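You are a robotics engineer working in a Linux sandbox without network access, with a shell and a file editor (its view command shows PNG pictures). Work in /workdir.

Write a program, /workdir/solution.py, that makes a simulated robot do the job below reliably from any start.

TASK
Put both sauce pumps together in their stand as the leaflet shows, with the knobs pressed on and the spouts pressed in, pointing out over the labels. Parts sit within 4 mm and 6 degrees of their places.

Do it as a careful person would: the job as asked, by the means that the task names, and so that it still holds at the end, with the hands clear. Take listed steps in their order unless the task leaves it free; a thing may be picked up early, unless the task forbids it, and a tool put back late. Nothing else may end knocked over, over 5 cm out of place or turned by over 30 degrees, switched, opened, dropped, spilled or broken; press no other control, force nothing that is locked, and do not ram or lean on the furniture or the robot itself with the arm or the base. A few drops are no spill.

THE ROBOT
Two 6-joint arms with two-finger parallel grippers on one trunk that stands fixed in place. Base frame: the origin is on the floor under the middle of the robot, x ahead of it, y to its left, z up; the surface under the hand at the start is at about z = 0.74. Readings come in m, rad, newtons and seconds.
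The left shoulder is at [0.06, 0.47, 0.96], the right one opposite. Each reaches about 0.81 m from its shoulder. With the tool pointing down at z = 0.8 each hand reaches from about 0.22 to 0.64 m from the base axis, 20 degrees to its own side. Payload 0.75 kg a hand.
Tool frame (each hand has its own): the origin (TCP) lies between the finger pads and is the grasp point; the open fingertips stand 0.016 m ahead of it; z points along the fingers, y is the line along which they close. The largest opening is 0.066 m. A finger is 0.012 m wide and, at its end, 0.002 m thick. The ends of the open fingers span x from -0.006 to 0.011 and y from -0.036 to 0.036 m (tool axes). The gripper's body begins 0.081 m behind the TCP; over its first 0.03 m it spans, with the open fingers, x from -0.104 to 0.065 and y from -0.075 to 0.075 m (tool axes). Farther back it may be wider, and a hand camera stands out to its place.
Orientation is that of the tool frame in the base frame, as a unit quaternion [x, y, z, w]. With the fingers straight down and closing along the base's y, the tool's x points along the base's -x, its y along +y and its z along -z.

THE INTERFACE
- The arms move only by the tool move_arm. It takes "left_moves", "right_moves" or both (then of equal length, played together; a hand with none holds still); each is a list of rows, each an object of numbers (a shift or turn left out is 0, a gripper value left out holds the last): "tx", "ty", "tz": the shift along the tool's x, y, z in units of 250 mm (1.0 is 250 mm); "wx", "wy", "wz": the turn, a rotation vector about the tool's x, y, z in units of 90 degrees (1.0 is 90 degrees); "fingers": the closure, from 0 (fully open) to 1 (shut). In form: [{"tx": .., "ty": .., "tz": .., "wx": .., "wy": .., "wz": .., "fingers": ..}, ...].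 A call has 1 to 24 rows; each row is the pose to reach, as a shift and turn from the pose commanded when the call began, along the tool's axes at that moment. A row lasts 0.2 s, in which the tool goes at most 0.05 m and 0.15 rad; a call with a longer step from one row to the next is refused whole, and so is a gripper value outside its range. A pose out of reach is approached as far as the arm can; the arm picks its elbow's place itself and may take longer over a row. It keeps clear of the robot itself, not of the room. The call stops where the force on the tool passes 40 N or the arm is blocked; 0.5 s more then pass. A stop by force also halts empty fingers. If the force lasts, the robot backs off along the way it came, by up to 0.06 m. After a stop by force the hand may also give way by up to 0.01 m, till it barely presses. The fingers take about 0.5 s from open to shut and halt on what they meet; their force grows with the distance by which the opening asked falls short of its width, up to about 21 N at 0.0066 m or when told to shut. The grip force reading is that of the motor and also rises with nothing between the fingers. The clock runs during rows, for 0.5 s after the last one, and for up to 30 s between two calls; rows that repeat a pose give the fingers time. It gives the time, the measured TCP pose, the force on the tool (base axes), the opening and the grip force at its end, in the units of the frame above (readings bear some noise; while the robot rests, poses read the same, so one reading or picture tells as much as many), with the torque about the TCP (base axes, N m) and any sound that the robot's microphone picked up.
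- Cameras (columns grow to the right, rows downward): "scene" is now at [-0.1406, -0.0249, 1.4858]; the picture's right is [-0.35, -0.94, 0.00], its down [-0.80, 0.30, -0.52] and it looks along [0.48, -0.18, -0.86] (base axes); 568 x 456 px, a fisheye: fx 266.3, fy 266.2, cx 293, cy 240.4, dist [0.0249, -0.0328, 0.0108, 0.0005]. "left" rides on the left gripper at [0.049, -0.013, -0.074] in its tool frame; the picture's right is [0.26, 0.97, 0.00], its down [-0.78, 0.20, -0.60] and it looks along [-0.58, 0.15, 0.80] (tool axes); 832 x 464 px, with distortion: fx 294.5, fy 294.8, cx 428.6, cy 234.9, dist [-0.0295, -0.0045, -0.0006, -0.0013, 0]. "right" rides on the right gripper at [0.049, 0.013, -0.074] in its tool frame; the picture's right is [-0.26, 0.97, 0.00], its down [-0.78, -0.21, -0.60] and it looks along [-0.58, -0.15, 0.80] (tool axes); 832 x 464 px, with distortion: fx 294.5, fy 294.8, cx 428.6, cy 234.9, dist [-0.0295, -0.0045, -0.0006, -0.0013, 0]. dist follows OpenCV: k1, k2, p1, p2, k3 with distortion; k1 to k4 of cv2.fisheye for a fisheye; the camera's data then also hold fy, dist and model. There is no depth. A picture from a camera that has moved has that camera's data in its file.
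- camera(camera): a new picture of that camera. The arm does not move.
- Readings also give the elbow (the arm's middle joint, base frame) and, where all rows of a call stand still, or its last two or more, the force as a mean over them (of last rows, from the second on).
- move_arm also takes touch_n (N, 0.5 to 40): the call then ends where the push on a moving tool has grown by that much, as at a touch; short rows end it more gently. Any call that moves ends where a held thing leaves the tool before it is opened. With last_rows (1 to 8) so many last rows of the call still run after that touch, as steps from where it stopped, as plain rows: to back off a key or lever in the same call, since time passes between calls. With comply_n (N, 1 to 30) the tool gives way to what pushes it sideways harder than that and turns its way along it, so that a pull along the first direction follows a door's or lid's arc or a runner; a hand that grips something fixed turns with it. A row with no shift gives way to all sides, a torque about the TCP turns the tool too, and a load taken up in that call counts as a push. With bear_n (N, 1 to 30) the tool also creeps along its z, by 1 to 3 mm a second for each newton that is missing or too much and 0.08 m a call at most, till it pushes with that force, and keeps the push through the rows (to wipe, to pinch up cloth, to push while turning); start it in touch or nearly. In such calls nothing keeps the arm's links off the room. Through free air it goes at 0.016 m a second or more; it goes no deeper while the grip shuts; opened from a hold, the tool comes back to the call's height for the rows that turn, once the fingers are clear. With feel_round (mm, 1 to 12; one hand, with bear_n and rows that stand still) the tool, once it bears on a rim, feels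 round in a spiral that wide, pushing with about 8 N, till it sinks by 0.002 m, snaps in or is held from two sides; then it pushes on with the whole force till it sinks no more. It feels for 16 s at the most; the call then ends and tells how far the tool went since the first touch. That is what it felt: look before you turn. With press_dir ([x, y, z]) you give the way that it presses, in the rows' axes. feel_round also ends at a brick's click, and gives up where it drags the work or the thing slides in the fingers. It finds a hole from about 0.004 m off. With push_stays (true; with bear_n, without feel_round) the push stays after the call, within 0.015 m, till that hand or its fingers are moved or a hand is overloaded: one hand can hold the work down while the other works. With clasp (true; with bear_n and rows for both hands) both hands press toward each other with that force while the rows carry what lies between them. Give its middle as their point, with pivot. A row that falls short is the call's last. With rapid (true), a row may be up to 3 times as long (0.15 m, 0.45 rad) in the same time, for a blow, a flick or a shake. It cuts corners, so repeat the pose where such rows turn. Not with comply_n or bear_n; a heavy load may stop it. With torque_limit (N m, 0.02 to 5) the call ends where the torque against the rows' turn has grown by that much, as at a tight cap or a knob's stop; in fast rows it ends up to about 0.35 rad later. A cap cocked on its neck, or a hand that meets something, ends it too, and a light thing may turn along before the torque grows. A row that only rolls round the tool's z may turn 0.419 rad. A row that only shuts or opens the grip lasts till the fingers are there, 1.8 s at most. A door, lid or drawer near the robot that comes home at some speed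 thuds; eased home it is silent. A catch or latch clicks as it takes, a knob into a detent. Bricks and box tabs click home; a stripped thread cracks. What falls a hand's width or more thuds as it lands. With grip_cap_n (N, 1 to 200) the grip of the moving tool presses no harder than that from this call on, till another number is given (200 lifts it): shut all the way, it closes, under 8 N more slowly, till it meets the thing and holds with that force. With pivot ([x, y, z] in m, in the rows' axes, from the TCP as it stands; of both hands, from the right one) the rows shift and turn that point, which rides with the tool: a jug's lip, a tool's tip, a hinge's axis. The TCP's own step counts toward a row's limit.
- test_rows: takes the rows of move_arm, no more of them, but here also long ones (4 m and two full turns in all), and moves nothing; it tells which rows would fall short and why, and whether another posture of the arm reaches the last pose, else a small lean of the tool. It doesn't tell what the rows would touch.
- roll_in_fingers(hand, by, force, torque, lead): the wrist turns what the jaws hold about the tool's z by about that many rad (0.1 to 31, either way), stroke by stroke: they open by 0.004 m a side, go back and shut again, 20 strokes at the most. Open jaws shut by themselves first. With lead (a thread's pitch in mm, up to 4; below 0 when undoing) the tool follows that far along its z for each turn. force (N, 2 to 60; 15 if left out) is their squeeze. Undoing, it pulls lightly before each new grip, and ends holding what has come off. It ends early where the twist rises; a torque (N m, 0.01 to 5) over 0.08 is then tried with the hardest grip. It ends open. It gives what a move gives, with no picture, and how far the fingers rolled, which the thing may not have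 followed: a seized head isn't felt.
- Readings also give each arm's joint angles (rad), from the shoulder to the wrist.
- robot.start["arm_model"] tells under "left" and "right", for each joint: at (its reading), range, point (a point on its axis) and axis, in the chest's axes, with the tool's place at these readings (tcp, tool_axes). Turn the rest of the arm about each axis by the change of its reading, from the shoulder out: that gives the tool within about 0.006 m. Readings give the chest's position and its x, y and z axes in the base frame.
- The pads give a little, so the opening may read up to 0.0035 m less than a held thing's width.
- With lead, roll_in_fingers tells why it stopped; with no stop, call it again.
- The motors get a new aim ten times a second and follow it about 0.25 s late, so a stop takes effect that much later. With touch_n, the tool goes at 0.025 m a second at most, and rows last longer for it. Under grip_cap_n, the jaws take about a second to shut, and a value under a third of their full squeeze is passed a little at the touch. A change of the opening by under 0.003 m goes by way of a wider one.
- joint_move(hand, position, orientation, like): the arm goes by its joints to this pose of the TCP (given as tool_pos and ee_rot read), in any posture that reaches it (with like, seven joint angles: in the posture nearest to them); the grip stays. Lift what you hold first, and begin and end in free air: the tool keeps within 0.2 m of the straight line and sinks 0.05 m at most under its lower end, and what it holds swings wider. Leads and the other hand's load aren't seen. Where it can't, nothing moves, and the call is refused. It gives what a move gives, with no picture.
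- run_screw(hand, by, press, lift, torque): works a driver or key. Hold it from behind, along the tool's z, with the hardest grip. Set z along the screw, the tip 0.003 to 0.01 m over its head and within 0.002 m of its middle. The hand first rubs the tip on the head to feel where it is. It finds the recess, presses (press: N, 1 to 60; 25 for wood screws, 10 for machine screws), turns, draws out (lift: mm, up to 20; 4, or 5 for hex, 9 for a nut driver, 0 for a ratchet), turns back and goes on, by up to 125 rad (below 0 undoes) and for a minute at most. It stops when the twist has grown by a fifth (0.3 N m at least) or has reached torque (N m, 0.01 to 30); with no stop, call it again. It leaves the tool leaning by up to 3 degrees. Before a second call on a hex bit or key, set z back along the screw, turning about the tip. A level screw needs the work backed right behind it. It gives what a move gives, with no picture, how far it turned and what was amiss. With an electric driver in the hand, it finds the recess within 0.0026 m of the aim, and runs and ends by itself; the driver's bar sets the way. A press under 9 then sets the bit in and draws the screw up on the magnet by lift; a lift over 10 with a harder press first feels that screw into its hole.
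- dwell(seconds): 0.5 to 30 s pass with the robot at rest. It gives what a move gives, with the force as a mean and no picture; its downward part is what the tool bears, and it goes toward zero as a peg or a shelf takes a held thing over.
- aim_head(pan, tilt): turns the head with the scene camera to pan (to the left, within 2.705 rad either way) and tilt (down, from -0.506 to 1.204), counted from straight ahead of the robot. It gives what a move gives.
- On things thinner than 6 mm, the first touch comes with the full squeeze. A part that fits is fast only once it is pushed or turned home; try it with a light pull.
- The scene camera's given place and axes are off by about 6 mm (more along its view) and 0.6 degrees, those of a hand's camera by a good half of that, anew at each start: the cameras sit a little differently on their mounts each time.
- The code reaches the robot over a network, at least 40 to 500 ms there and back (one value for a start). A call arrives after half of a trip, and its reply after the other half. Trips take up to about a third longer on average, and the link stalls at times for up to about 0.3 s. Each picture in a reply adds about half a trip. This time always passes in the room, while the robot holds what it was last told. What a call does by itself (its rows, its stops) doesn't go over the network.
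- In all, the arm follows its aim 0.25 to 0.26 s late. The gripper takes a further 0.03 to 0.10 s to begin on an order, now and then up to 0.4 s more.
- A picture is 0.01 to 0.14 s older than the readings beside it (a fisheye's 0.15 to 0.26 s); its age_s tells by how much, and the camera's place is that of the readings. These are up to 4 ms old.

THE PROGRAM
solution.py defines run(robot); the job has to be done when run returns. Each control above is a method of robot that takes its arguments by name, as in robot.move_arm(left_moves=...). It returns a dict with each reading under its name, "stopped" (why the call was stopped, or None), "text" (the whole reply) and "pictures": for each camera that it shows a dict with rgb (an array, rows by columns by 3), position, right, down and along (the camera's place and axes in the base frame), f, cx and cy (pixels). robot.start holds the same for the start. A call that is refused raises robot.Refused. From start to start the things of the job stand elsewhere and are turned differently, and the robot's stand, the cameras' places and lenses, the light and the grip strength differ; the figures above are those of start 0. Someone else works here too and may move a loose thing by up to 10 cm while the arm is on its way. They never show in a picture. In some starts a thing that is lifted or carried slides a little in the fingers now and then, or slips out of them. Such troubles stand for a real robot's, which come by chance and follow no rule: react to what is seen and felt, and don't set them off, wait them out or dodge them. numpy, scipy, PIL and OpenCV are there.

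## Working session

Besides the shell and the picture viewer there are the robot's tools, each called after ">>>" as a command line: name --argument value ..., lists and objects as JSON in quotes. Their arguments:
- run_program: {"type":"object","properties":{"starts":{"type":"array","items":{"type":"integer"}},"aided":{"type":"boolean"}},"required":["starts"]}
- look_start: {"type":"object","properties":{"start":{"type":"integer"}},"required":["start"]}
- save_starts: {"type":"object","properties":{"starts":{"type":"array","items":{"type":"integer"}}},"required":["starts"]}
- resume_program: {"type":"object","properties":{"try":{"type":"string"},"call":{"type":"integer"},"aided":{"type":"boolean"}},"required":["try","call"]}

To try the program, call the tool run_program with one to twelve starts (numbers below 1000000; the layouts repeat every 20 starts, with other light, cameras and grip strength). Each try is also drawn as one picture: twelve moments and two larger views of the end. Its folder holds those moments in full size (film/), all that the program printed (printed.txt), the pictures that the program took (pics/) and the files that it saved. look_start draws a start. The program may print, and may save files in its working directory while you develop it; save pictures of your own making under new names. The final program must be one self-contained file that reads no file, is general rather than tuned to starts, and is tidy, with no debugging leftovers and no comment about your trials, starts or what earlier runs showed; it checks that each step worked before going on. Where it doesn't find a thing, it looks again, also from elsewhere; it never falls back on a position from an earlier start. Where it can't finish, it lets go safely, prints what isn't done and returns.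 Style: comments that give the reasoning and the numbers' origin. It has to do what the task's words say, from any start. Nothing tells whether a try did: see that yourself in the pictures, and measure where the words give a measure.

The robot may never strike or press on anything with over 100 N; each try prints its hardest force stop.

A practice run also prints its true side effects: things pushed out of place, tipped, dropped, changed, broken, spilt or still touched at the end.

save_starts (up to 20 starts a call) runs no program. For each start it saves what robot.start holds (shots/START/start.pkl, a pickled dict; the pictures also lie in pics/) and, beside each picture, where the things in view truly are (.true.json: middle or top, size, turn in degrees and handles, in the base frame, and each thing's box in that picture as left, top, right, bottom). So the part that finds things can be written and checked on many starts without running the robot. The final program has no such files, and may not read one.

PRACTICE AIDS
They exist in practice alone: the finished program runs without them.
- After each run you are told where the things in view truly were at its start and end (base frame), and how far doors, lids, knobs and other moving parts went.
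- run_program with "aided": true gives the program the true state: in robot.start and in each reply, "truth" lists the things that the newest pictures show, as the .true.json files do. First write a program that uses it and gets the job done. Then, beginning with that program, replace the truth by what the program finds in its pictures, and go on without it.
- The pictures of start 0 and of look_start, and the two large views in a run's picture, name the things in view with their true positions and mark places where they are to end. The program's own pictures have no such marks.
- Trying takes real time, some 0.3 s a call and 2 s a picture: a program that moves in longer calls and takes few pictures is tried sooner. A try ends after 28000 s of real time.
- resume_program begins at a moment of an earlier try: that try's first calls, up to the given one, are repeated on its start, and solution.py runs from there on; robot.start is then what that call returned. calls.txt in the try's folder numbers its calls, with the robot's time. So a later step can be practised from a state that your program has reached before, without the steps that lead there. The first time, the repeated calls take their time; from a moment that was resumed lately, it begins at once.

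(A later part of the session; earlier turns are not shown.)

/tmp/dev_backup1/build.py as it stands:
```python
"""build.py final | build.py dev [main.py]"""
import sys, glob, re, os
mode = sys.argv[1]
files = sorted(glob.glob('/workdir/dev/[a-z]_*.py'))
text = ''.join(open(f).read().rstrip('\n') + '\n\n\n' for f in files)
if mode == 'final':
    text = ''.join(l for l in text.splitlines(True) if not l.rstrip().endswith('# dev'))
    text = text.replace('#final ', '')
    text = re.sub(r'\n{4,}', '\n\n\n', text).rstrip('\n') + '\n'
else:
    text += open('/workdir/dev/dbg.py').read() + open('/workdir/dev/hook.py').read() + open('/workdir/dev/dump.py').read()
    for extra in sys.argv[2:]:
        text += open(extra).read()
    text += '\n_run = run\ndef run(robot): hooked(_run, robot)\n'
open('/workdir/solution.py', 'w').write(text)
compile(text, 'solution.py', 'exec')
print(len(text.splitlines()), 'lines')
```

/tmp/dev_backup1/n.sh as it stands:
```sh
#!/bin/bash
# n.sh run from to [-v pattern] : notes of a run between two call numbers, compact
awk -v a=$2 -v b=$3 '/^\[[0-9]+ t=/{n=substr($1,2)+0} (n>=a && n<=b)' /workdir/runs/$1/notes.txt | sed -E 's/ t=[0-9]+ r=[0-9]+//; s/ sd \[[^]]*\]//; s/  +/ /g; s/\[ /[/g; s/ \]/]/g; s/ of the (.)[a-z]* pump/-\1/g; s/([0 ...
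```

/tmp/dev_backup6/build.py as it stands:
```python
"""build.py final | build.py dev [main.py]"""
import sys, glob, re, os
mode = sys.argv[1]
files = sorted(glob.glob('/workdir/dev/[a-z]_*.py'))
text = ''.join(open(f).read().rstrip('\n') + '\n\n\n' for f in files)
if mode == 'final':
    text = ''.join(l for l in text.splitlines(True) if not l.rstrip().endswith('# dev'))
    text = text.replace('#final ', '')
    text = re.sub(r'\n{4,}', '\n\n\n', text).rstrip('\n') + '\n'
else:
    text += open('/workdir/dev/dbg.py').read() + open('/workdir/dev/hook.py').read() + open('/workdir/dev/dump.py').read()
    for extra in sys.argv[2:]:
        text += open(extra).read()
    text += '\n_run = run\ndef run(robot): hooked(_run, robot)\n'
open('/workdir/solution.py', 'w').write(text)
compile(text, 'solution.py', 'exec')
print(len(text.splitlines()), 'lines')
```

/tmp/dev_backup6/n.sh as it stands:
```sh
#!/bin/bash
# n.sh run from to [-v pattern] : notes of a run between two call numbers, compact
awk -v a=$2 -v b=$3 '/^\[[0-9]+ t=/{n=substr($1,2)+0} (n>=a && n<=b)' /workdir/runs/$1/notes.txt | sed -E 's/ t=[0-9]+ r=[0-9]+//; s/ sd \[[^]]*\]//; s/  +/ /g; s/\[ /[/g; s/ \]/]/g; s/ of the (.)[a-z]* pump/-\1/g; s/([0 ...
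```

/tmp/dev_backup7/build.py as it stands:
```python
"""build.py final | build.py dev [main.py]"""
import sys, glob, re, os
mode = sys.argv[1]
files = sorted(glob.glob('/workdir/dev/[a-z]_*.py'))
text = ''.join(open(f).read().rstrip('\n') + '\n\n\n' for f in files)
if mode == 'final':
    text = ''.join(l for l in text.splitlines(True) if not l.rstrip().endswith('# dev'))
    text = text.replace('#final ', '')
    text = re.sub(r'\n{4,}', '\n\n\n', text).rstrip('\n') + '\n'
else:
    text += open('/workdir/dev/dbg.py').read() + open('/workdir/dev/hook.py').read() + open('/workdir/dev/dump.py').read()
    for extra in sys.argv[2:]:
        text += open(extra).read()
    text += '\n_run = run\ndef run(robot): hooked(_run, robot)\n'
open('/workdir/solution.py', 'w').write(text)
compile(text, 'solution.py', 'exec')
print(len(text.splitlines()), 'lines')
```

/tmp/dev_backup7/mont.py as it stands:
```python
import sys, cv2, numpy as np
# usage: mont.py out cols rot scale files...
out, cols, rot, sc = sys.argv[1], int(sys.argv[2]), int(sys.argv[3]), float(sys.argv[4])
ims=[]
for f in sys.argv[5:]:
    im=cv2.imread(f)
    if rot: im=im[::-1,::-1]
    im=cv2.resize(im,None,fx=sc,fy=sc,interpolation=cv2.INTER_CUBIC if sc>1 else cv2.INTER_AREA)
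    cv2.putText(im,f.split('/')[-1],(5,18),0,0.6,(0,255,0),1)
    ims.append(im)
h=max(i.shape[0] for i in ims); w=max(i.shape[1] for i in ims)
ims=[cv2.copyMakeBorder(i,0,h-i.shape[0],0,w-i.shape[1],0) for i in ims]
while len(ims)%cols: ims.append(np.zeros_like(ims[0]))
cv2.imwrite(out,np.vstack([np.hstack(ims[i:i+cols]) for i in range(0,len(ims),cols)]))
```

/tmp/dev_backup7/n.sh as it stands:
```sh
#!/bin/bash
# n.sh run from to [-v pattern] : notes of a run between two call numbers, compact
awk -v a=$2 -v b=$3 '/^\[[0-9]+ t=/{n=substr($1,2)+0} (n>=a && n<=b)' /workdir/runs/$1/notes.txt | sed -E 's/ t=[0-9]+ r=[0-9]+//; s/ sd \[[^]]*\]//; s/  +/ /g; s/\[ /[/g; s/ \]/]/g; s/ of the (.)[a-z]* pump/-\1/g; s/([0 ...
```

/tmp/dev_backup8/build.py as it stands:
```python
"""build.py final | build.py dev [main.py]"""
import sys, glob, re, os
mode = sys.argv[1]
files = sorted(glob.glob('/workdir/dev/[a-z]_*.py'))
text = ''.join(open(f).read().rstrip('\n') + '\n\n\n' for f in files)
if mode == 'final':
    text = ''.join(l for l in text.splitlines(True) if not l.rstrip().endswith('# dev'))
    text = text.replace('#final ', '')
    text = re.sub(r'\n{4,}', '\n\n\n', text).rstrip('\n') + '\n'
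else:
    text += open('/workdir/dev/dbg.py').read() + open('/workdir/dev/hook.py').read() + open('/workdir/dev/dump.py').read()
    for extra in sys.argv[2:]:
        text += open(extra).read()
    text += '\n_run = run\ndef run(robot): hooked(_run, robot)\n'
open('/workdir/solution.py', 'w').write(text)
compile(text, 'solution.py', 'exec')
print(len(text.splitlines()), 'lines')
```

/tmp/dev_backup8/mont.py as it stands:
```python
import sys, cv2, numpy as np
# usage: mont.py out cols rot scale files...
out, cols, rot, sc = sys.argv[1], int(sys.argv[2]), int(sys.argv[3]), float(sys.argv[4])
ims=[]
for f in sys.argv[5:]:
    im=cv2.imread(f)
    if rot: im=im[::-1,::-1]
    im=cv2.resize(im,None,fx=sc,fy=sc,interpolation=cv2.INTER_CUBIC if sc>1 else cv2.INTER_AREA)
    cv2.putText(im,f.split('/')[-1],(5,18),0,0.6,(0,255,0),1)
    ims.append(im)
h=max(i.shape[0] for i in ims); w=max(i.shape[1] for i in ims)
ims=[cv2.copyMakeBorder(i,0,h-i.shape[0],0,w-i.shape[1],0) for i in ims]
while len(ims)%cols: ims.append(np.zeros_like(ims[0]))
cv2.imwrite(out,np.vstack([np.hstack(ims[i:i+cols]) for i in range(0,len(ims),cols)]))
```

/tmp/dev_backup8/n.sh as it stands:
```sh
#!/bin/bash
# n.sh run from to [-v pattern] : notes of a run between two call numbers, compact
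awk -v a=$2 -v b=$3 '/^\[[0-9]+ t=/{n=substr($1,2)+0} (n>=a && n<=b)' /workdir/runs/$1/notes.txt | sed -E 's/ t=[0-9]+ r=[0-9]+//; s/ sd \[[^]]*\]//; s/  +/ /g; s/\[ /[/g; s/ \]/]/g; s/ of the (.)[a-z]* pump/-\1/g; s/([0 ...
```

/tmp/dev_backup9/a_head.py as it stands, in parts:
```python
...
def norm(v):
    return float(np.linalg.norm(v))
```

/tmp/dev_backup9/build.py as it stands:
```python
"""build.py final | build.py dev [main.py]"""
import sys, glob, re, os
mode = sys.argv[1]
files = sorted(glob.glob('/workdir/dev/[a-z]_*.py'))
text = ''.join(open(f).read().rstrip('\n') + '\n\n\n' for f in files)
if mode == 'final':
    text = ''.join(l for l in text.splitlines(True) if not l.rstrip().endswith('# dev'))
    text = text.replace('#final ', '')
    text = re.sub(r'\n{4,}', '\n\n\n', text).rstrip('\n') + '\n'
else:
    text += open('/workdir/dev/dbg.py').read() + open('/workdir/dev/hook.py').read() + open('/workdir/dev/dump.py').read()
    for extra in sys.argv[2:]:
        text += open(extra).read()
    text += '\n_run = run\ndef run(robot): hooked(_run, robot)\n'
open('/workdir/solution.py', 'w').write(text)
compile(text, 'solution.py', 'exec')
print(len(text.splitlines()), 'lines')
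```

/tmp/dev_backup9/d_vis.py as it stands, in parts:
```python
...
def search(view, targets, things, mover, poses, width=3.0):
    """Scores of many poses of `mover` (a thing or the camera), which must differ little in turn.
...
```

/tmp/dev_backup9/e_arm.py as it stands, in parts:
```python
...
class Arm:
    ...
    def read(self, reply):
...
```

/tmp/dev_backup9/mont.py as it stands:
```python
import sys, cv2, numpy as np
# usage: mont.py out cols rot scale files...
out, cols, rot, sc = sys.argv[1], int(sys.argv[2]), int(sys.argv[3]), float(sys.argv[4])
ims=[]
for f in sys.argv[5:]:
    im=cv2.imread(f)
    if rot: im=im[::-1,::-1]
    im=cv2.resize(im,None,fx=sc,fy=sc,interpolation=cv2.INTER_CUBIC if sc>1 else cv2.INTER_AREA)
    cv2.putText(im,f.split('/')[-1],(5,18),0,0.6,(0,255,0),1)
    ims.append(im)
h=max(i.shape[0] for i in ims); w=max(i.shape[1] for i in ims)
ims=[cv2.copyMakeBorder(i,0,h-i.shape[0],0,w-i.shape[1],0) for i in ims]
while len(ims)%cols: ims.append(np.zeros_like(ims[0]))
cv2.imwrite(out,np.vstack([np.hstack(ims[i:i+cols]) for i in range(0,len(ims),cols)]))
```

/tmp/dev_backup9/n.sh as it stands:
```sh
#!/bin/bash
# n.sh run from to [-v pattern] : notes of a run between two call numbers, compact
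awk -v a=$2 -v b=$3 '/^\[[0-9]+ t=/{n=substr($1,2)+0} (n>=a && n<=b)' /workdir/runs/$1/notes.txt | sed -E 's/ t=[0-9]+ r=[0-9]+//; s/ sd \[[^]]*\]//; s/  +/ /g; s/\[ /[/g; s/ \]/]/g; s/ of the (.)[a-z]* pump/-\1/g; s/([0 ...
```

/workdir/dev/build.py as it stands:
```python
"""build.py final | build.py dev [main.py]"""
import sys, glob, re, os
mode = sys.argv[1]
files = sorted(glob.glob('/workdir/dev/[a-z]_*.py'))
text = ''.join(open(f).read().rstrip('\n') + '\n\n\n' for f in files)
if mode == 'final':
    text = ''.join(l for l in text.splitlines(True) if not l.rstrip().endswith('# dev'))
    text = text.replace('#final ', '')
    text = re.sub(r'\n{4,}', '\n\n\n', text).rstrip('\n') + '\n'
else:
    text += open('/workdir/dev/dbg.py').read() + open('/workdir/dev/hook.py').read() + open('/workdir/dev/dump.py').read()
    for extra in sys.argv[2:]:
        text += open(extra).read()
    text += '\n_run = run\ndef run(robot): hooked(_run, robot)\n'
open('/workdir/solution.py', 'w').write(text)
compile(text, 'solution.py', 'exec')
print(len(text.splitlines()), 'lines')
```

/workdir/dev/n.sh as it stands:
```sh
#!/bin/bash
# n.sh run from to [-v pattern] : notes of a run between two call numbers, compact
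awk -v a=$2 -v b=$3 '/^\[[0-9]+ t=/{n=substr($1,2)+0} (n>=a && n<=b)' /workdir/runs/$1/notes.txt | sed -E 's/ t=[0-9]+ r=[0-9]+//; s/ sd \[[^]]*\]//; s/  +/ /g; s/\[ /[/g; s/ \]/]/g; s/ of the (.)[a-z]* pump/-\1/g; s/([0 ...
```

View /workdir/m1.png

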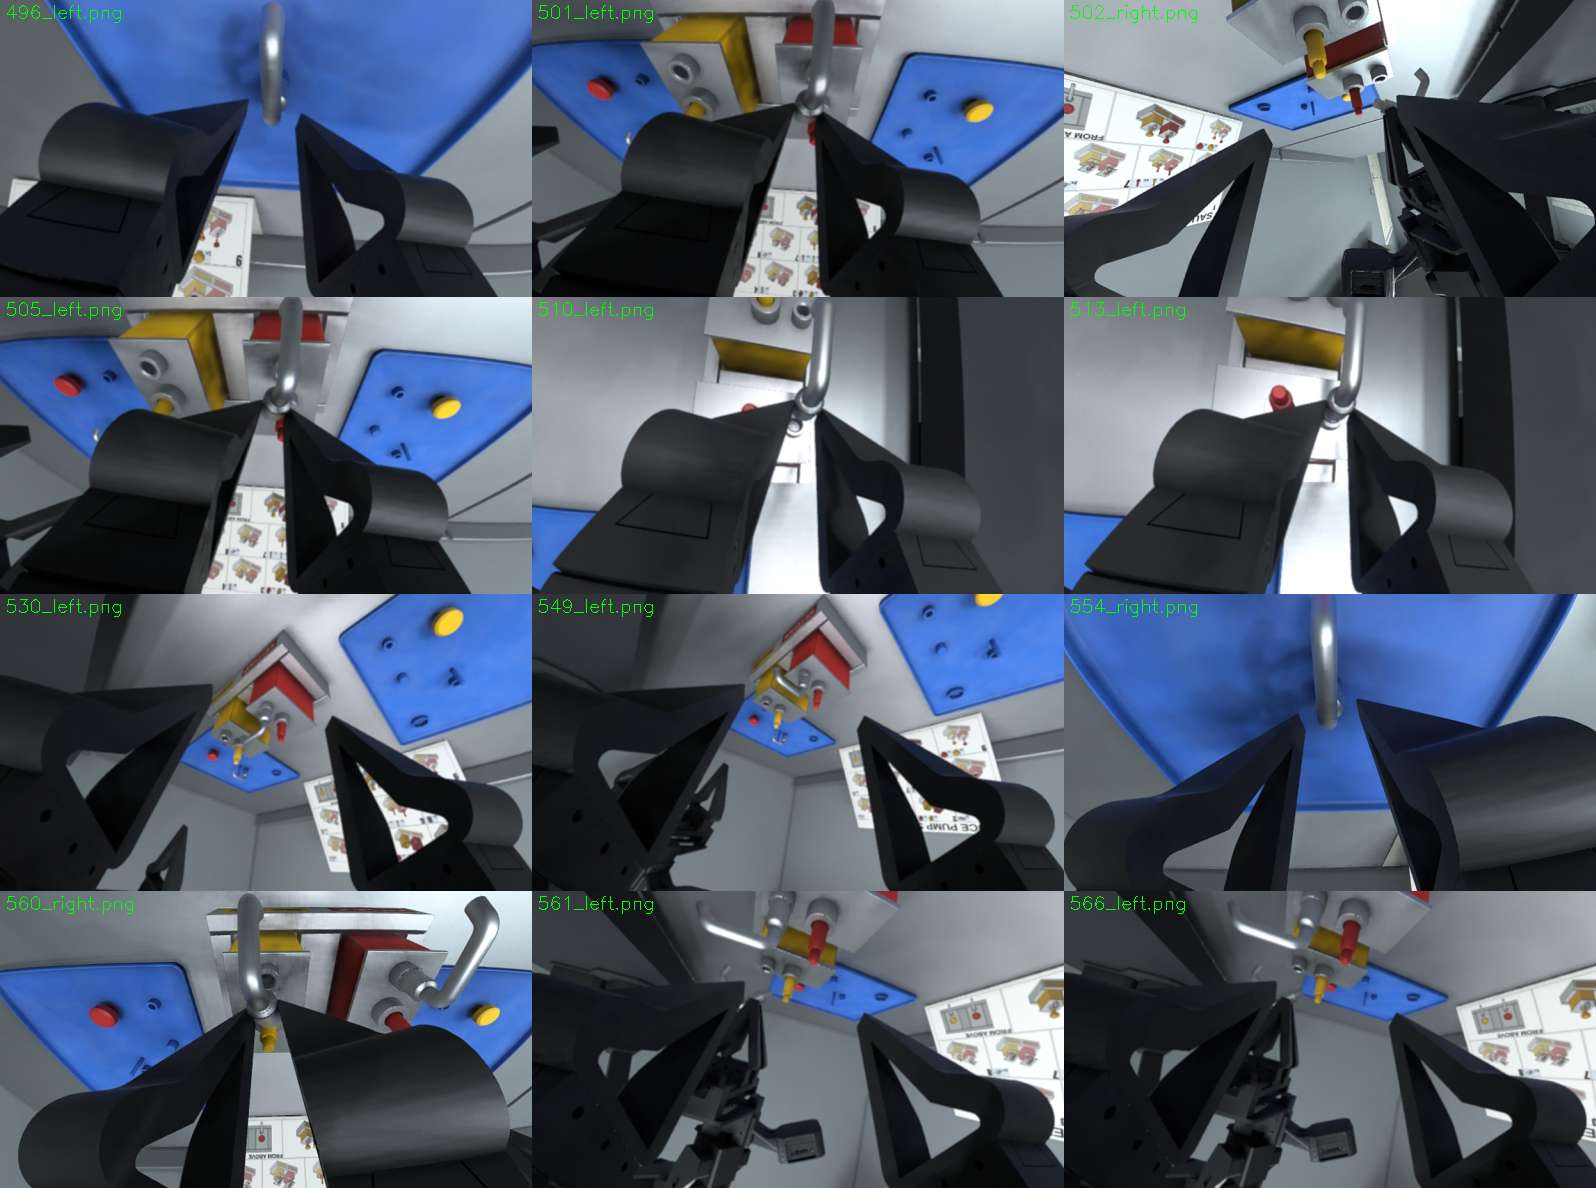

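```bash
cd /workdir && cmp solution.py /tmp/solution_final_v5.py && echo "solution is v5" && cat > /tmp/seq.py <<'E'
import glob,difflib,sys,os
def seq(d):
    fs=sorted(os.path.basename(f) for f in glob.glob(d+'/pics/*.png'))
    return fs,[f.split('_')[1][0] for f in fs]
bf,b=seq('runs/032_start166')
for d in sorted(glob.glob('runs/'+sys.argv[1]+'_*')):
    f,s=seq(d)
    ops=[(t,i1,i2,f[j1:j2]) for t,i1,i2,j1,j2 in difflib.SequenceMatcher(None,b,s,autojunk=False).get_opcodes() if t!='equal']
    print(d,len(s),[(t[0],i1,i2,[x[:5] for x in l]) for t,i1,i2,l in ops])
E
python /tmp/seq.py 032
```

```text
solution is v5
runs/032_start160 188 [('i', 21, 21, ['080_r', '084_r', '089_r', '091_r'])]
runs/032_start161 188 [('i', 7, 7, ['017_r', '021_r', '023_r', '030_s'])]
runs/032_start162 186 [('i', 134, 134, ['435_l', '436_r']), ('i', 178, 178, ['608_l']), ('d', 179, 180, [])]
runs/032_start163 184 []
runs/032_start164 188 [('i', 12, 12, ['045_l', '047_l', '065_l', '066_r']), ('i', 178, 178, ['620_l']), ('d', 179, 180, [])]
runs/032_start165 188 [('i', 130, 130, ['418_l', '419_r', '425_l', '427_r'])]
runs/032_start166 184 []
runs/032_start167 215 [('i', 8, 8, ['021_r', '023_r', '046_r', '047_l']), ('i', 134, 134, ['458_l', '459_r']), ('i', 152, 152, ['513_l', '514_r', '530_l', '531_r', '537_r', '539_r', '548_r', '549_l', '552_r', '554_r', '560_r', '561_l', '562_l', '563_r', '566_l', '567_r', '569_r', '588_r', '590_r', '592_r', '595_r']), ('i', 158, 158, ['623_r', '624_l', '630_r', '632_r']), ('i', 178, 178, ['727_l']), ('d', 179, 180, [])]
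runs/032_start168 184 [('i', 178, 178, ['592_l']), ('d', 179, 180, [])]
runs/032_start169 184 [('i', 178, 178, ['610_l']), ('d', 179, 180, [])]
```

```bash
cd /workdir && grep -n "spout" dev/c_parts.py dev/g_plan.py dev/e_arm.py | cut -c1-200; grep -n "def holds" -A42 dev/g_plan.py; grep -n "def fingers" -A22 dev/e_arm.py
```

```text
dev/c_parts.py:12:    nests = [("piston", ring), ("ball", tee), ("spout", socket), ("spout", post)]
dev/c_parts.py:76:def spout_mesh(_):
dev/c_parts.py:148:    "spout": Kind(spout_mesh, nest=(25.5, -7, 2), base="lid", seat=(-31.2, 0, 13.3), slack=(0.3, 0.5, 1, 4),
dev/g_plan.py:207:    # A spout that has lain is held from its side, so it may have to go in askew and be turned afterward.
dev/g_plan.py:208:    if part.kind == "spout" and part.parent is not part.tray:
129:def holds(part, grips):
130-    """The tool's poses in a part's frame for these grips, from above, each with the width between the pads."""
131-    if part.upright():
132-        # A part that has strayed up against something may have to be taken off the pads' middle.
133-        sideways = (0, -3 * MM, 3 * MM) if part.parent is None else (0,)
134-        return [(grasp_pose(point, way, lean) @ pose((x, 0, 0)), width) for point, width, ways in grips
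135-                for way in ways for lean in np.arange(0, 51, 5) * DEG for x in sideways]
136-    floor, found = apply(part.T, part.mesh.corners)[:, 2].min(), []
137-    for point, width, ways in grips:
138-        for T in (part.T @ grasp_pose(point, way, lean) for way in ways for lean in np.arange(-180, 180, 7.5) * DEG):
139-            if abs(T[2, 1]) < np.sin(35 * DEG) and tilt_of(T) > 110 * DEG:
140-                # The open fingertips stay 1.5 mm above what the part lies on; the pads have 5 mm to spare.
141-                lowest = apply(T, CORNERS)[:, 2].min() - abs(T[2, 1]) * (width + APPROACH) / 2
142-                upward = unit(UP - T[:3, 1] * T[2, 1])
143-                rise = max(0, floor + 1.5 * MM - lowest) / upward[2]
144-                if rise < 5 * MM:
145-                    found.append((inv(part.T) @ shifted(T, upward * rise), width))
146-    return found
147-
148-
149-def remembered(function):
150-    """Many plans lead to the same pose of the tool, which is then worked out only once."""
151-    known = {}
152-
153-    def recall(T, *values):
154-        key = (T.round(5) + 0.0).tobytes(), values
155-        if key not in known:
156-            known[key] = function(T, *values)
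157-        return known[key]
158-    return recall
159-
160-
161-def awkwardness(arm, T, rise):
162-    """Cost of coming down to a pose. Upright and unrolled, the hand's camera has the best view."""
163-    lean = np.pi - tilt_of(T)
164-    if lean > 70 * DEG:  # the forearm would come down among the parts
165-        return np.inf
166-    return 2 * strain(arm, [T, shifted(T, UP * rise)]) + 0.5 * lean + 0.15 * abs(arm.inverse(T)[5])
167-
168-
169-def tightness(room, T, opening):
170-    """Cost of the lack of room on a hand's last 20 mm down to a pose."""
171-    return crowding(min(room.clearance(shifted(T, UP * h), min(opening, OPEN)) for h in (0, 0.02)), 5 * MM)
287:    def fingers(self, opening):
288-        self.opening = float(np.clip(opening, 0, OPEN))
289-        self.aim([self.q] * 2)
290-
291-    def view(self):
292-        return View(self.robot.camera(camera=self.side)["pictures"][self.side], self.camera)
293-
294-    def leave_behind(self, view):
295-        """Give a picture a hand of its own, which stays where it was taken; return that hand."""
296-        tool = Thing("tool", None, self.tool.T)
297-        view.camera = Thing("camera", None, self.camera.local, tool)
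298-        view.hand = [Thing("finger", finger.mesh, finger.local, tool) for finger in self.tips + self.stubs]
299-        return tool
300-
301-
```

```bash
cd /workdir && sel(){ ls runs/032_start$1/pics/*.png | awk -F/ -v a=$2 -v b=$3 '{split($4,x,"_"); if (x[1]>=a && x[1]<=b) print}'; }; A=$(sel 160 70 98 | head -8); B=$(sel 161 9 45 | head -8); C=$(sel 165 385 440 | head -16); python dev/mont.py m1.png 4 0 0.46 $A $B; python dev/mont.py m2.png 4 0 0.46 $C; sed -n 146,152p dev/c_parts.py; sed -n 76,84p dev/c_parts.py
```

```text
                grips=[(0, 22, 24, ROUND)] + [(x, 9, 58.8, FLAT) for x in (0, -30, 30)],
                gates=[("piston", 81, 18), ("jar", 95, 4)], turns=1, lies=[(140, 0, 0), (-140, 0, 0), (0, 176, 0)]),
    "spout": Kind(spout_mesh, nest=(25.5, -7, 2), base="lid", seat=(-31.2, 0, 13.3), slack=(0.3, 0.5, 1, 4),
                  grips=[(0, z, 14.6, ROUND) for z in (21, 13)] + [(x, 41.8, 9, NOZZLE) for x in (-14, -23, -32)],
                  gates=[("lid", 22.9, 8.6)], snaps=True, turns=1, stands=[], lies=[(94, 0, 0), (-94, 0, 0)]),
    "knob": Kind(knob_mesh, nest=(-100, -7, 0), base="piston", seat=(0, 0, 72), slack=(0.3, 0.5, 1, 0.01),
                 grips=[(0, z, 32, ROUND) for z in (21, 17, 13)], gates=[("piston", 81, 8)], snaps=True,
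def spout_mesh(_):
    bend = [(-7 + 7 * np.cos(a), 0, 34.8 + 7 * np.sin(a)) for a in np.linspace(0, np.pi / 2, 5)]
    nozzle = [(-35.8, 0, 41.8), (-38.2, 0, 41.4), (-40.2, 0, 40.2), (-41.7, 0, 38.3), (-46.2, 0, 30.2)]
    stem = lathe([(0, 0), (3.5, 0), (4.5, 1), (4.5, 9), (7.3, 9), (7.3, 25.5), (5.8, 27), (0, 27)], n=24)
    return Mesh((STEEL, stem), (STEEL, pipe([(0, 0, 26)] + bend + nozzle, 4.5, (0, 1, 0), 16)))


def knob_mesh(colour):
    return Mesh((colour, lathe([(0, 0), (8.9, 0), (8.9, 12.8), (16, 12.8), (16, 21.8), (13, 25), (0, 25)])))
```

View /workdir/m1.png

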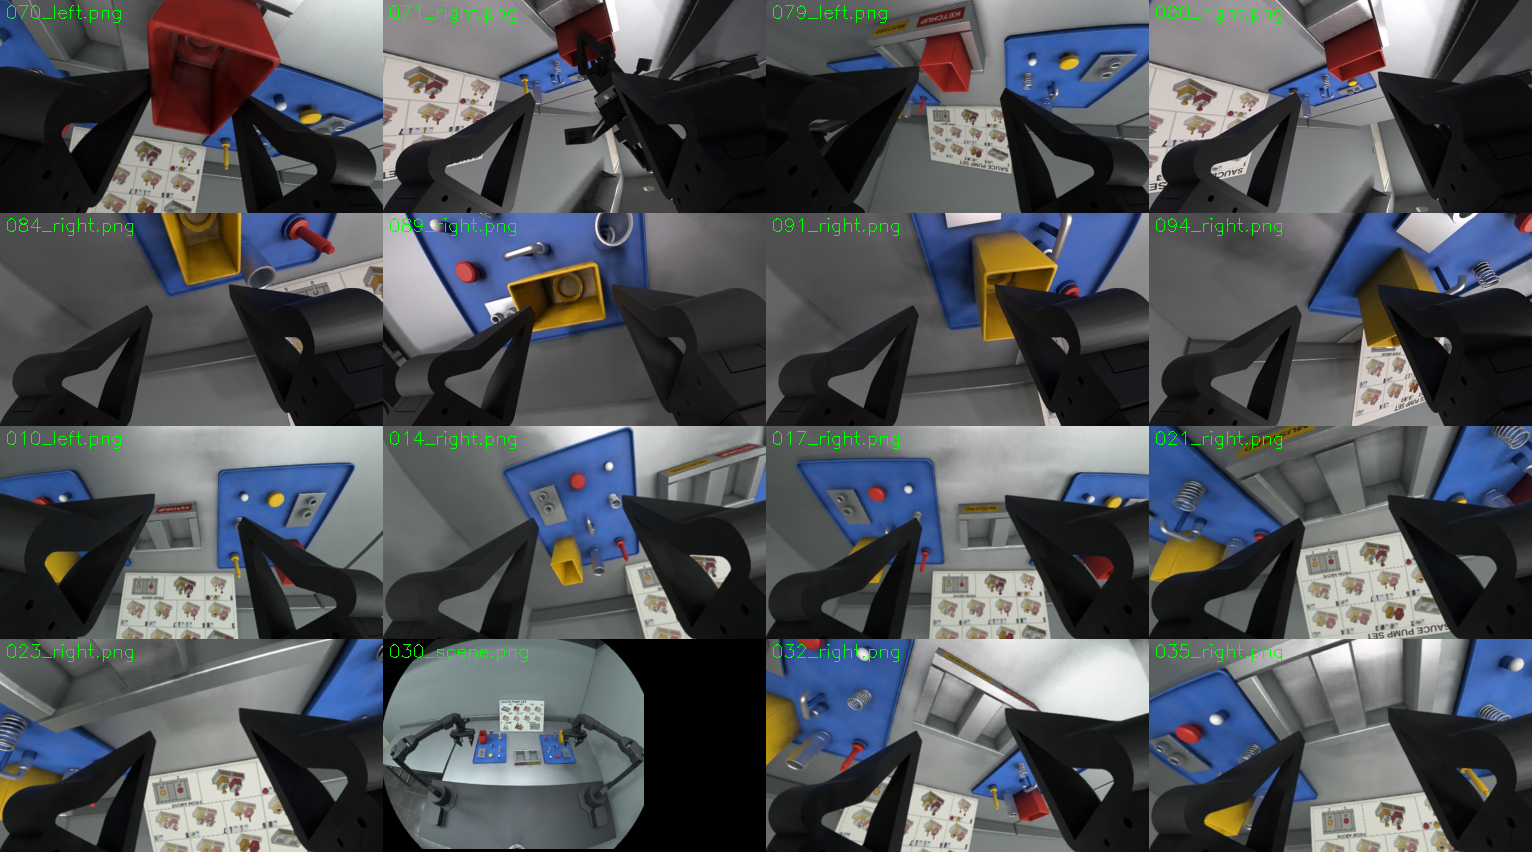

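View /workdir/m2.png

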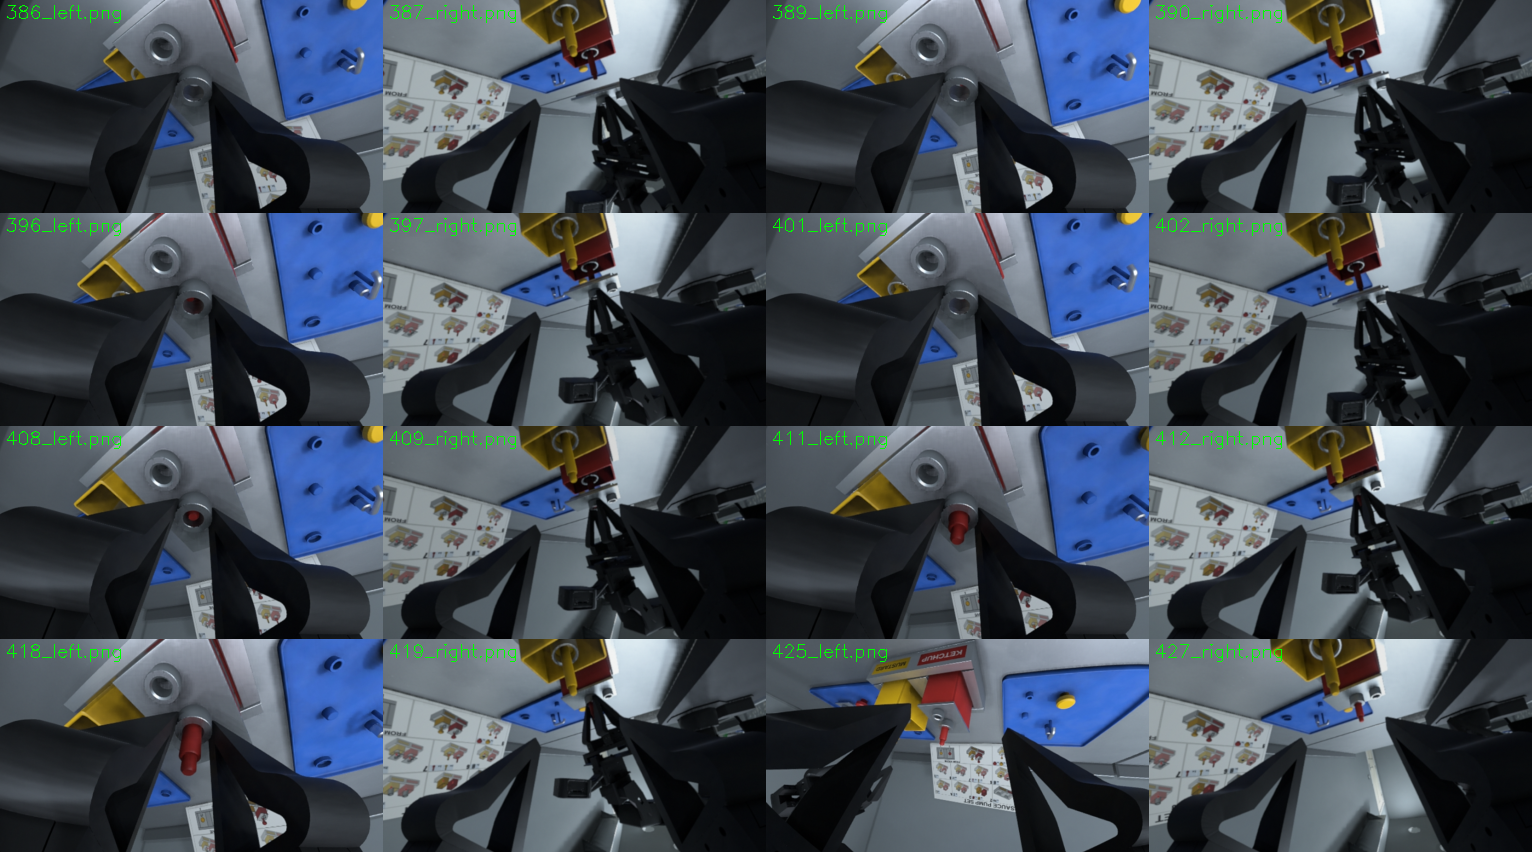

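```bash
cd /workdir && export OMP_NUM_THREADS=1 && ls dev/resume.txt 2>&1; ls /tmp/queue | head; python dev/build.py dev && wc -l solution.py && df -h /workdir | tail -1
```

```text
ls: cannot access 'dev/resume.txt': No such file or directory
2275 lines
2275 solution.py
/dev/vda        252G   17G   65G  21% /
```

>>> run_program --starts '[167,187]' --aided true

```text
start 167: the program ran to its end; ended at 901 s after 628 calls; force stops 0; side effects: none; picture: runs/033_start167/film.png
truly, at the start (base frame, m): pump stand middle [0.6, -0.038, 0.765], turned -91.0 degrees; red jar middle [0.657, 0.316, 0.791], turned -91.0 degrees; pump barrel middle [0.681, 0.24, 0.788], turned -91.0 degrees; valve ball middle [0.459, 0.169, 0.762], turned -91.0 degrees; pump spring middle [0.534, 0.168, 0.762], turned -91.0 degrees; red piston middle [0.661, -0.245, 0.784], turned -91.0 degrees; pump lid middle [0.512, 0.318, 0.756], turned -91.0 degrees; yellow jar middle [0.643, -0.395, 0.791], turned -91.0 degrees; pump barrel middle [0.67, -0.32, 0.788], turned -91.0 degrees; valve ball middle [0.451, -0.242, 0.762], turned -91.0 degrees; pump spring middle [0.526, -0.243, 0.762], turned -91.0 degrees; yellow piston middle [0.669, 0.165, 0.784], turned -91.0 degrees; pump lid middle [0.498, -0.393, 0.756], turned -91.0 degrees; pump spout middle [0.574, 0.235, 0.77], turned -91.0 degrees; red knob middle [0.46, -0.31, 0.756], turned -91.0 degrees; pump spout middle [0.563, -0.312, 0.77], turned -91.0 degrees
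truly, at the end (base frame, m): pump stand middle [0.591, -0.039, 0.765], turned -89.0 degrees; red jar middle [0.59, 0.01, 0.795], turned -89.0 degrees; red piston middle [0.589, 0.01, 0.85], turned -38.0 degrees; pump lid middle [0.589, 0.009, 0.848], turned -89.0 degrees; yellow jar middle [0.591, -0.088, 0.795], turned -89.0 degrees; yellow piston middle [0.59, -0.088, 0.85], turned -124.0 degrees; pump lid middle [0.59, -0.087, 0.848], turned -89.0 degrees; pump spout middle [0.537, 0.008, 0.873], turned -89.0 degrees; red knob middle [0.589, 0.01, 0.894], turned -101.0 degrees; pump spout middle [0.538, -0.088, 0.873], turned -89.0 degrees; yellow knob middle [0.59, -0.088, 0.894], turned -79.0 degrees; sauce pump set parts tray middle [0.56, -0.324, 0.762], turned -91.0 degrees; sauce pump set parts tray middle [0.57, 0.247, 0.762], turned -91.0 degrees
Both pumps are together.

start 187: the program ran to its end; ended at 946 s after 664 calls; force stops 0; side effects: none; picture: runs/033_start187/film.png
truly, at the start (base frame, m): pump stand middle [0.6, -0.038, 0.765], turned -91.0 degrees; red jar middle [0.657, 0.316, 0.791], turned -91.0 degrees; pump barrel middle [0.681, 0.24, 0.788], turned -91.0 degrees; valve ball middle [0.459, 0.169, 0.762], turned -91.0 degrees; pump spring middle [0.534, 0.168, 0.762], turned -91.0 degrees; red piston middle [0.661, -0.245, 0.784], turned -91.0 degrees; pump lid middle [0.512, 0.318, 0.756], turned -91.0 degrees; yellow jar middle [0.643, -0.395, 0.791], turned -91.0 degrees; pump barrel middle [0.67, -0.32, 0.788], turned -91.0 degrees; valve ball middle [0.451, -0.242, 0.762], turned -91.0 degrees; pump spring middle [0.526, -0.243, 0.762], turned -91.0 degrees; yellow piston middle [0.669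, 0.165, 0.784], turned -91.0 degrees; pump lid middle [0.498, -0.393, 0.756], turned -91.0 degrees; pump spout middle [0.574, 0.235, 0.77], turned -91.0 degrees; red knob middle [0.46, -0.31, 0.756], turned -91.0 degrees; pump spout middle [0.563, -0.312, 0.77], turned -91.0 degrees
truly, at the end (base frame, m): pump stand middle [0.592, -0.038, 0.765], turned -90.0 degrees; red jar middle [0.591, 0.011, 0.795], turned -90.0 degrees; red piston middle [0.59, 0.011, 0.85], turned -41.0 degrees; pump lid middle [0.591, 0.01, 0.848], turned -90.0 degrees; yellow jar middle [0.591, -0.087, 0.795], turned -90.0 degrees; yellow piston middle [0.59, -0.087, 0.85], turned -122.0 degrees; pump lid middle [0.59, -0.086, 0.848], turned -90.0 degrees; pump spout middle [0.538, 0.01, 0.874], turned -90.0 degrees; red knob middle [0.59, 0.011, 0.894], turned 3.0 degrees; pump spout middle [0.538, -0.086, 0.873], turned -91.0 degrees; yellow knob middle [0.59, -0.087, 0.894], turned -79.0 degrees; sauce pump set parts tray middle [0.559, -0.323, 0.762], turned -91.0 degrees; sauce pump set parts tray middle [0.571, 0.247, 0.762], turned -91.0 degrees
Both pumps are together.
```

```bash
cd /workdir && cp /tmp/solution_final_v5.py solution.py && for d in runs/033_*; do echo "== $d"; grep -n "TROUBLE\|hunt \|swivel\|turn over" $d/notes.txt | cut -c1-200 | head -20; done
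```

```text
== runs/033_start167
1:[4 t=5 r=8] hunt stand 21 trials [0.57 0.55 0.58 0.54 0.57 0.24 0.24 0.19] 0.57 [594.71 -37.22 765.  ] [ 0.   -1.02]
29:[37 t=64 r=82] TROUBLE 0 the stand is not at the work place
67:[63 t=104 r=124] TROUBLE 0 the jar of the red pump is not where it was
86:[70 t=117 r=138] hunt jar of the red pump 120 trials [0.81 0.81 0.74 0.73 0.61 0.58 0.57 0.42 0.57 0.31 0.39 0.39] 0.74 [673.04 291.55 791.2 ] [0.67 0.39]
87:[70 t=117 r=138] hunt jar of the red pump 1 trials [0.73] 0.73 [672.95 291.6  791.2 ] [0.63 0.34]
89:[70 t=117 r=146] turn over left [0.34 0.18 0.74] [  0.   -60.    15.63  15.  ] [-32.9    0.    81.22]
109:[89 t=154 r=180] TROUBLE 1 the jar of the red pump is not where it was
125:[98 t=165 r=196] hunt jar of the red pump 120 trials [0.54 0.54 0.51 0.51 0.45 0.38 0.38 0.51 0.51 0.52 0.51 0.41] 0.52 [334.06 178.71 787.95] [  0.39 120.13]
126:[98 t=165 r=196] hunt jar of the red pump 1 trials [0.51] 0.51 [334.11 178.63 787.68] [  0.42 120.12]
127:[98 t=165 r=212] hunt jar of the red pump 1080 trials [0.54 0.54 0.51 0.51 0.45 0.38 0.38 0.51 0.51 0.52 0.51 0.41 0.39 0.54 0.55 0.36 0.36 0.24 0.46 0.46 0.32 0.18 0.21 0.2  0.29 0.29 0.44 0.22 0
129:[98 t=165 r=213] hunt jar of the red pump 1 trials [0.51] 0.51 [334.11 178.63 787.68] [  0.42 120.12]
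== runs/033_start187
1:[4 t=6 r=8] hunt stand 21 trials [0.53 0.5  0.56 0.43 0.53 0.32 0.2  0.2 ] 0.56 [602.55 -36.95 765.  ] [0.   1.31]
29:[37 t=65 r=79] TROUBLE 0 the stand is not at the work place
111:[92 t=144 r=167] TROUBLE 0 the jar of the yellow pump is not where it was
131:[100 t=159 r=183] hunt jar of the yellow pump 120 trials [0.81 0.8  0.67 0.67 0.48 0.52 0.66 0.71 0.68 0.66 0.5  0.5 ] 0.67 [ 671.08 -376.31  791.66] [  0.73 178.49]
132:[100 t=159 r=184] hunt jar of the yellow pump 1 trials [0.68] 0.68 [ 671.05 -376.33  791.64] [  0.71 178.51]
134:[100 t=159 r=191] turn over right [ 0.33 -0.25  0.74] [   0.   -150.     10.71   10.  ] [30.  0. 82.]
153:[117 t=195 r=221] TROUBLE 1 the jar of the yellow pump is not where it was
169:[126 t=207 r=237] hunt jar of the yellow pump 120 trials [0.75 0.77 0.69 0.69 0.51 0.47 0.31 0.32 0.69 0.34 0.32 0.38] 0.69 [ 334.88 -245.84  788.13] [   0.13 -149.98]
170:[126 t=207 r=237] hunt jar of the yellow pump 1 trials [0.69] 0.69 [ 334.89 -245.84  788.09] [   0.12 -149.99]
```

```bash
cd /workdir && cat > /tmp/sw.py <<'E'
import re,glob,numpy as np
out=[]
for f in sorted(glob.glob('/workdir/runs/03[013]_*/notes.txt')+glob.glob('/workdir/runs/02[0-9]_*/notes.txt')):
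    L=open(f).read().split('\n'); cur=None; row=[]
    for i,l in enumerate(L):
        if '=====' in l: cur='spout' if 'spout' in l else None; first=True; plan=''
        if cur and ' plan ' in l: plan=re.search(r'lean ([\d.]+)',l)[1]
        if cur and ' gap ' in l and 'moved' in l: gap=re.search(r'gap ([\d.]+)',l)[1]
        if cur and first and '   seen [' in l:
            first=False
            g=[x for x in L[i-3:i] if ' grip ' in x]
            if g:
                v=np.array(re.search(r'grip\s+\[([^\]]*)\]',g[0])[1].split(),float)
                pad=re.search(r'pad \[([^\]]*)\]',l)[1].split()
                row.append(f"lean{plan} rot{np.linalg.norm(v[3:]):.1f} pad({float(pad[0]):.1f},{float(pad[2]):.1f})")
    if row: print(f.split('/')[-2][:3]+f.split('/')[-2][9:],' | '.join(row))
E
python /tmp/sw.py | tail -62
```

```text
02010 lean15.0 rot0.3 pad(0.6,19.7) | lean0.0 rot1.2 pad(0.7,22.5)
02015 lean15.0 rot1.9 pad(1.1,21.9) | lean5.0 rot1.0 pad(0.5,21.8)
02017 lean10.0 rot0.4 pad(-0.1,21.9) | lean5.0 rot0.7 pad(0.3,22.8)
02020 lean15.0 rot0.3 pad(0.2,22.6) | lean5.0 rot0.4 pad(-0.1,21.5)
02122 lean15.0 rot0.6 pad(2.0,21.2) | lean0.0 rot0.6 pad(-0.1,20.6)
02123 lean15.0 rot0.3 pad(0.3,21.2) | lean5.0 rot1.1 pad(-0.7,20.8)
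02124 lean15.0 rot0.4 pad(0.6,20.9) | lean0.0 rot1.5 pad(0.4,20.9)
02125 lean15.0 rot1.0 pad(1.2,21.2) | lean0.0 rot1.0 pad(0.6,20.9)
02126 lean15.0 rot1.0 pad(0.2,22.2) | lean5.0 rot0.4 pad(-1.4,20.9)
02127 lean15.0 rot0.7 pad(1.3,22.5) | lean5.0 rot0.2 pad(0.1,22.1)
02128 lean15.0 rot0.7 pad(1.7,22.0) | lean0.0 rot1.7 pad(0.7,21.8)
02129 lean15.0 rot0.5 pad(0.3,21.0) | lean0.0 rot1.4 pad(-0.8,21.0)
02131 lean15.0 rot0.7 pad(0.9,21.9) | lean10.0 rot0.9 pad(-0.0,22.0)
02132 lean15.0 rot1.2 pad(-1.3,19.8) | lean0.0 rot2.4 pad(-0.0,21.4)
02133 lean15.0 rot0.3 pad(-0.4,21.0) | lean0.0 rot0.4 pad(0.5,20.8)
02134 lean15.0 rot0.8 pad(0.5,21.7) | lean0.0 rot1.0 pad(0.4,21.0)
02236 lean15.0 rot0.3 pad(-0.4,21.5) | lean0.0 rot0.6 pad(1.4,22.6)
02750 lean68.0 rot2.3 pad(1.2,21.0)
02848 lean68.0 rot1.8 pad(0.1,21.6)
030131 lean15.0 rot0.5 pad(-1.1,20.7) | lean10.0 rot0.7 pad(0.6,21.2)
030134 lean15.0 rot1.2 pad(1.9,21.2) | lean0.0 rot1.9 pad(0.4,21.4)
030135 lean15.0 rot0.4 pad(0.2,22.2) | lean5.0 rot0.7 pad(-0.0,20.9)
030136 lean15.0 rot2.8 pad(-0.2,21.2) | lean0.0 rot0.8 pad(0.3,20.4)
030137 lean15.0 rot0.6 pad(0.6,21.4) | lean10.0 rot0.4 pad(0.9,20.0)
030139 lean15.0 rot0.4 pad(1.2,21.9) | lean52.0 rot0.4 pad(-0.0,22.1)
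030144 lean15.0 rot0.6 pad(-1.0,21.0)
030147 lean15.0 rot0.5 pad(0.7,21.6) | lean52.0 rot0.3 pad(1.0,19.1)
031140 lean15.0 rot0.9 pad(1.0,21.6) | lean5.0 rot0.9 pad(-0.9,21.4)
031141 lean15.0 rot0.5 pad(-3.2,21.2)
031142 lean68.0 rot1.6 pad(1.7,20.2) | lean0.0 rot1.3 pad(-2.2,22.5)
031143 lean68.0 rot2.1 pad(0.0,20.6) | lean5.0 rot0.5 pad(-3.1,21.2)
031146 lean10.0 rot0.7 pad(-1.7,20.9) | lean5.0 rot1.8 pad(0.1,20.4)
031148 lean15.0 rot2.0 pad(0.2,20.5) | lean0.0 rot0.6 pad(0.9,19.4)
031149 lean20.0 rot1.4 pad(-0.2,21.2) | lean0.0 rot1.1 pad(-1.4,19.6)
031150 lean15.0 rot0.5 pad(-0.1,21.8) | lean0.0 rot3.0 pad(0.1,20.9)
031158 lean15.0 rot0.3 pad(0.3,21.7) | lean5.0 rot0.4 pad(-0.2,20.7)
033167 lean15.0 rot0.9 pad(1.6,22.1) | lean5.0 rot0.5 pad(-0.2,21.3)
033187 lean15.0 rot0.7 pad(1.2,22.8) | lean5.0 rot1.6 pad(1.1,21.9)
```

```bash
cd /workdir && grep -n "===== spout" runs/033_start167/notes.txt; a=$(grep -m1 "===== spout" runs/033_start167/notes.txt | sed -E 's/^\[([0-9]+).*/\1/'); sh dev/n.sh 033_start167 $a $((a+16)); ls runs/033_start167/pics/*.png | awk -F/ '{split($4,x,"_"); if (x[1]>=520 && x[1]<=580) printf "%s ", $4}'
```

```text
704:[475 t=670 r=895] ===== spout of the red pump
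746:[504 t=714 r=968] ===== spout of the yellow pump
[475] right hand [-1.0 -0.7 0.3 0.1 -0.0 0.3] [0.7 816.8]
[475] left hand [0.3 -0.1 -0.3 -0.0 -0. 0.0] [0.7 651.5]
[475] lid-y [0.1 0.2 0.0 0.0 -0.2 -0.4] [0.7 269.0]
[475] stand [0.1 0.2 -0. 0. -0. 0.2] [0.7 378.1]
[475] needed stand [0.7 1043.8]
[475] placed lid-y [0.1 0.2 0.0 0.0 -0.2 -0.4] [0.7 269.0]
[475] truth red jar [0 50 55] t0 z8-103; barrel [0 49 56] t0 z12-100; spring [0 49 52] t0 z34-70; red piston [0 49 110] t0 z70-151; lid [1 49 108] t0 z96-121; yellow jar [0 -50 55] t0 z8-103; barrel [0 -50 56] t0 z12-100; spring [-1 -50 52] t0 z34-70; yellow piston [-1 -50 111] t0 z70-151; lid [0 -49 108] t0 z96-121
[475] all 
[475] saved state
[475] ===== spout-r
[475] plan left lean 15.0 [-0.4 1.0 1. 0.0 0.8 -0.1] [-1.0 0.8 1.0 0.2 1.0 -0.8]
[478] left hand [0.9 -0.4 0.5 0. -0.5 -0.0] [0.7 298.7]
[478] spout-r [-0.1 -0.1 -0. 0. -0. -0.0] [0.8 81.3]
[478] needed spout-r [0.8 81.3]
[480] left hand [0.3 0.5 -0.0 -0.1 0.1 0.1] [0.8 252.5]
[480] spout-r [-0.3 0.0 0. 0. -0. 0.1] [0.8 122.4]
[480] needed spout-r [0.8 122.4]
[481] reach [0.5 -1.0 1.0]
[481] at grasp [0.5 -1.0 1.0 -0.2 -0.3 0.1]
[482] gap 0.0135 moved [0.8 -0.8 0.8 -0.1 -0.4 0.2]
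[483] lifted, gap 0.0135
[486] left hand [-0.9 -0.8 -0.4 0.3 0. 0.] [0.7 741.8]
[486] right hand [-1.6 -0.6 0.1 0.0 -0.0 -0.1] [0.8 621.2]
[486] grip [-0.5 0.0 -0.2 -0.1 0.4 -0.7] [0.8 97.8]
[486] needed stand [0.8 765.] spout-r [0.8 97.8]
[486] seen [-4.1 -3.0 25.4] [0.0 0.4 -1.0] pad [1.6 -0.3 22.0]
[487] down 0.0 [0.1 -0.4 -0.0] [-0.3 -0.4 0.7]
[489] left hand [0.1 0.4 -0.2 0.0 0.0 0.0] [0.7 700.8]
[489] right hand [-0.0 0.0 -0.0 0.0 0.0 -0.0] [0.8 611.3]
[489] grip [0.1 -0.1 0.2 -0.1 -0.4 -0.1] [0.7 102.5]
[489] needed stand [0.8 760.9] spout-r [0.7 102.5]
[489] seen [0.5 -0.4 6.8] [-0.2 -0.2 -0.1] pad [1.5 -0.2 21.8]
[490] reach [1.3 -0.3 0.0]
[491] reach [-0.0 -0.4 0.9]
521_right.png 522_left.png 526_left.png 528_left.png 533_left.png 534_right.png 536_left.png 537_right.png 551_left.png 552_right.png 556_right.png 558_right.png 564_right.png 565_left.png 567_right.png 568_left.png 
```

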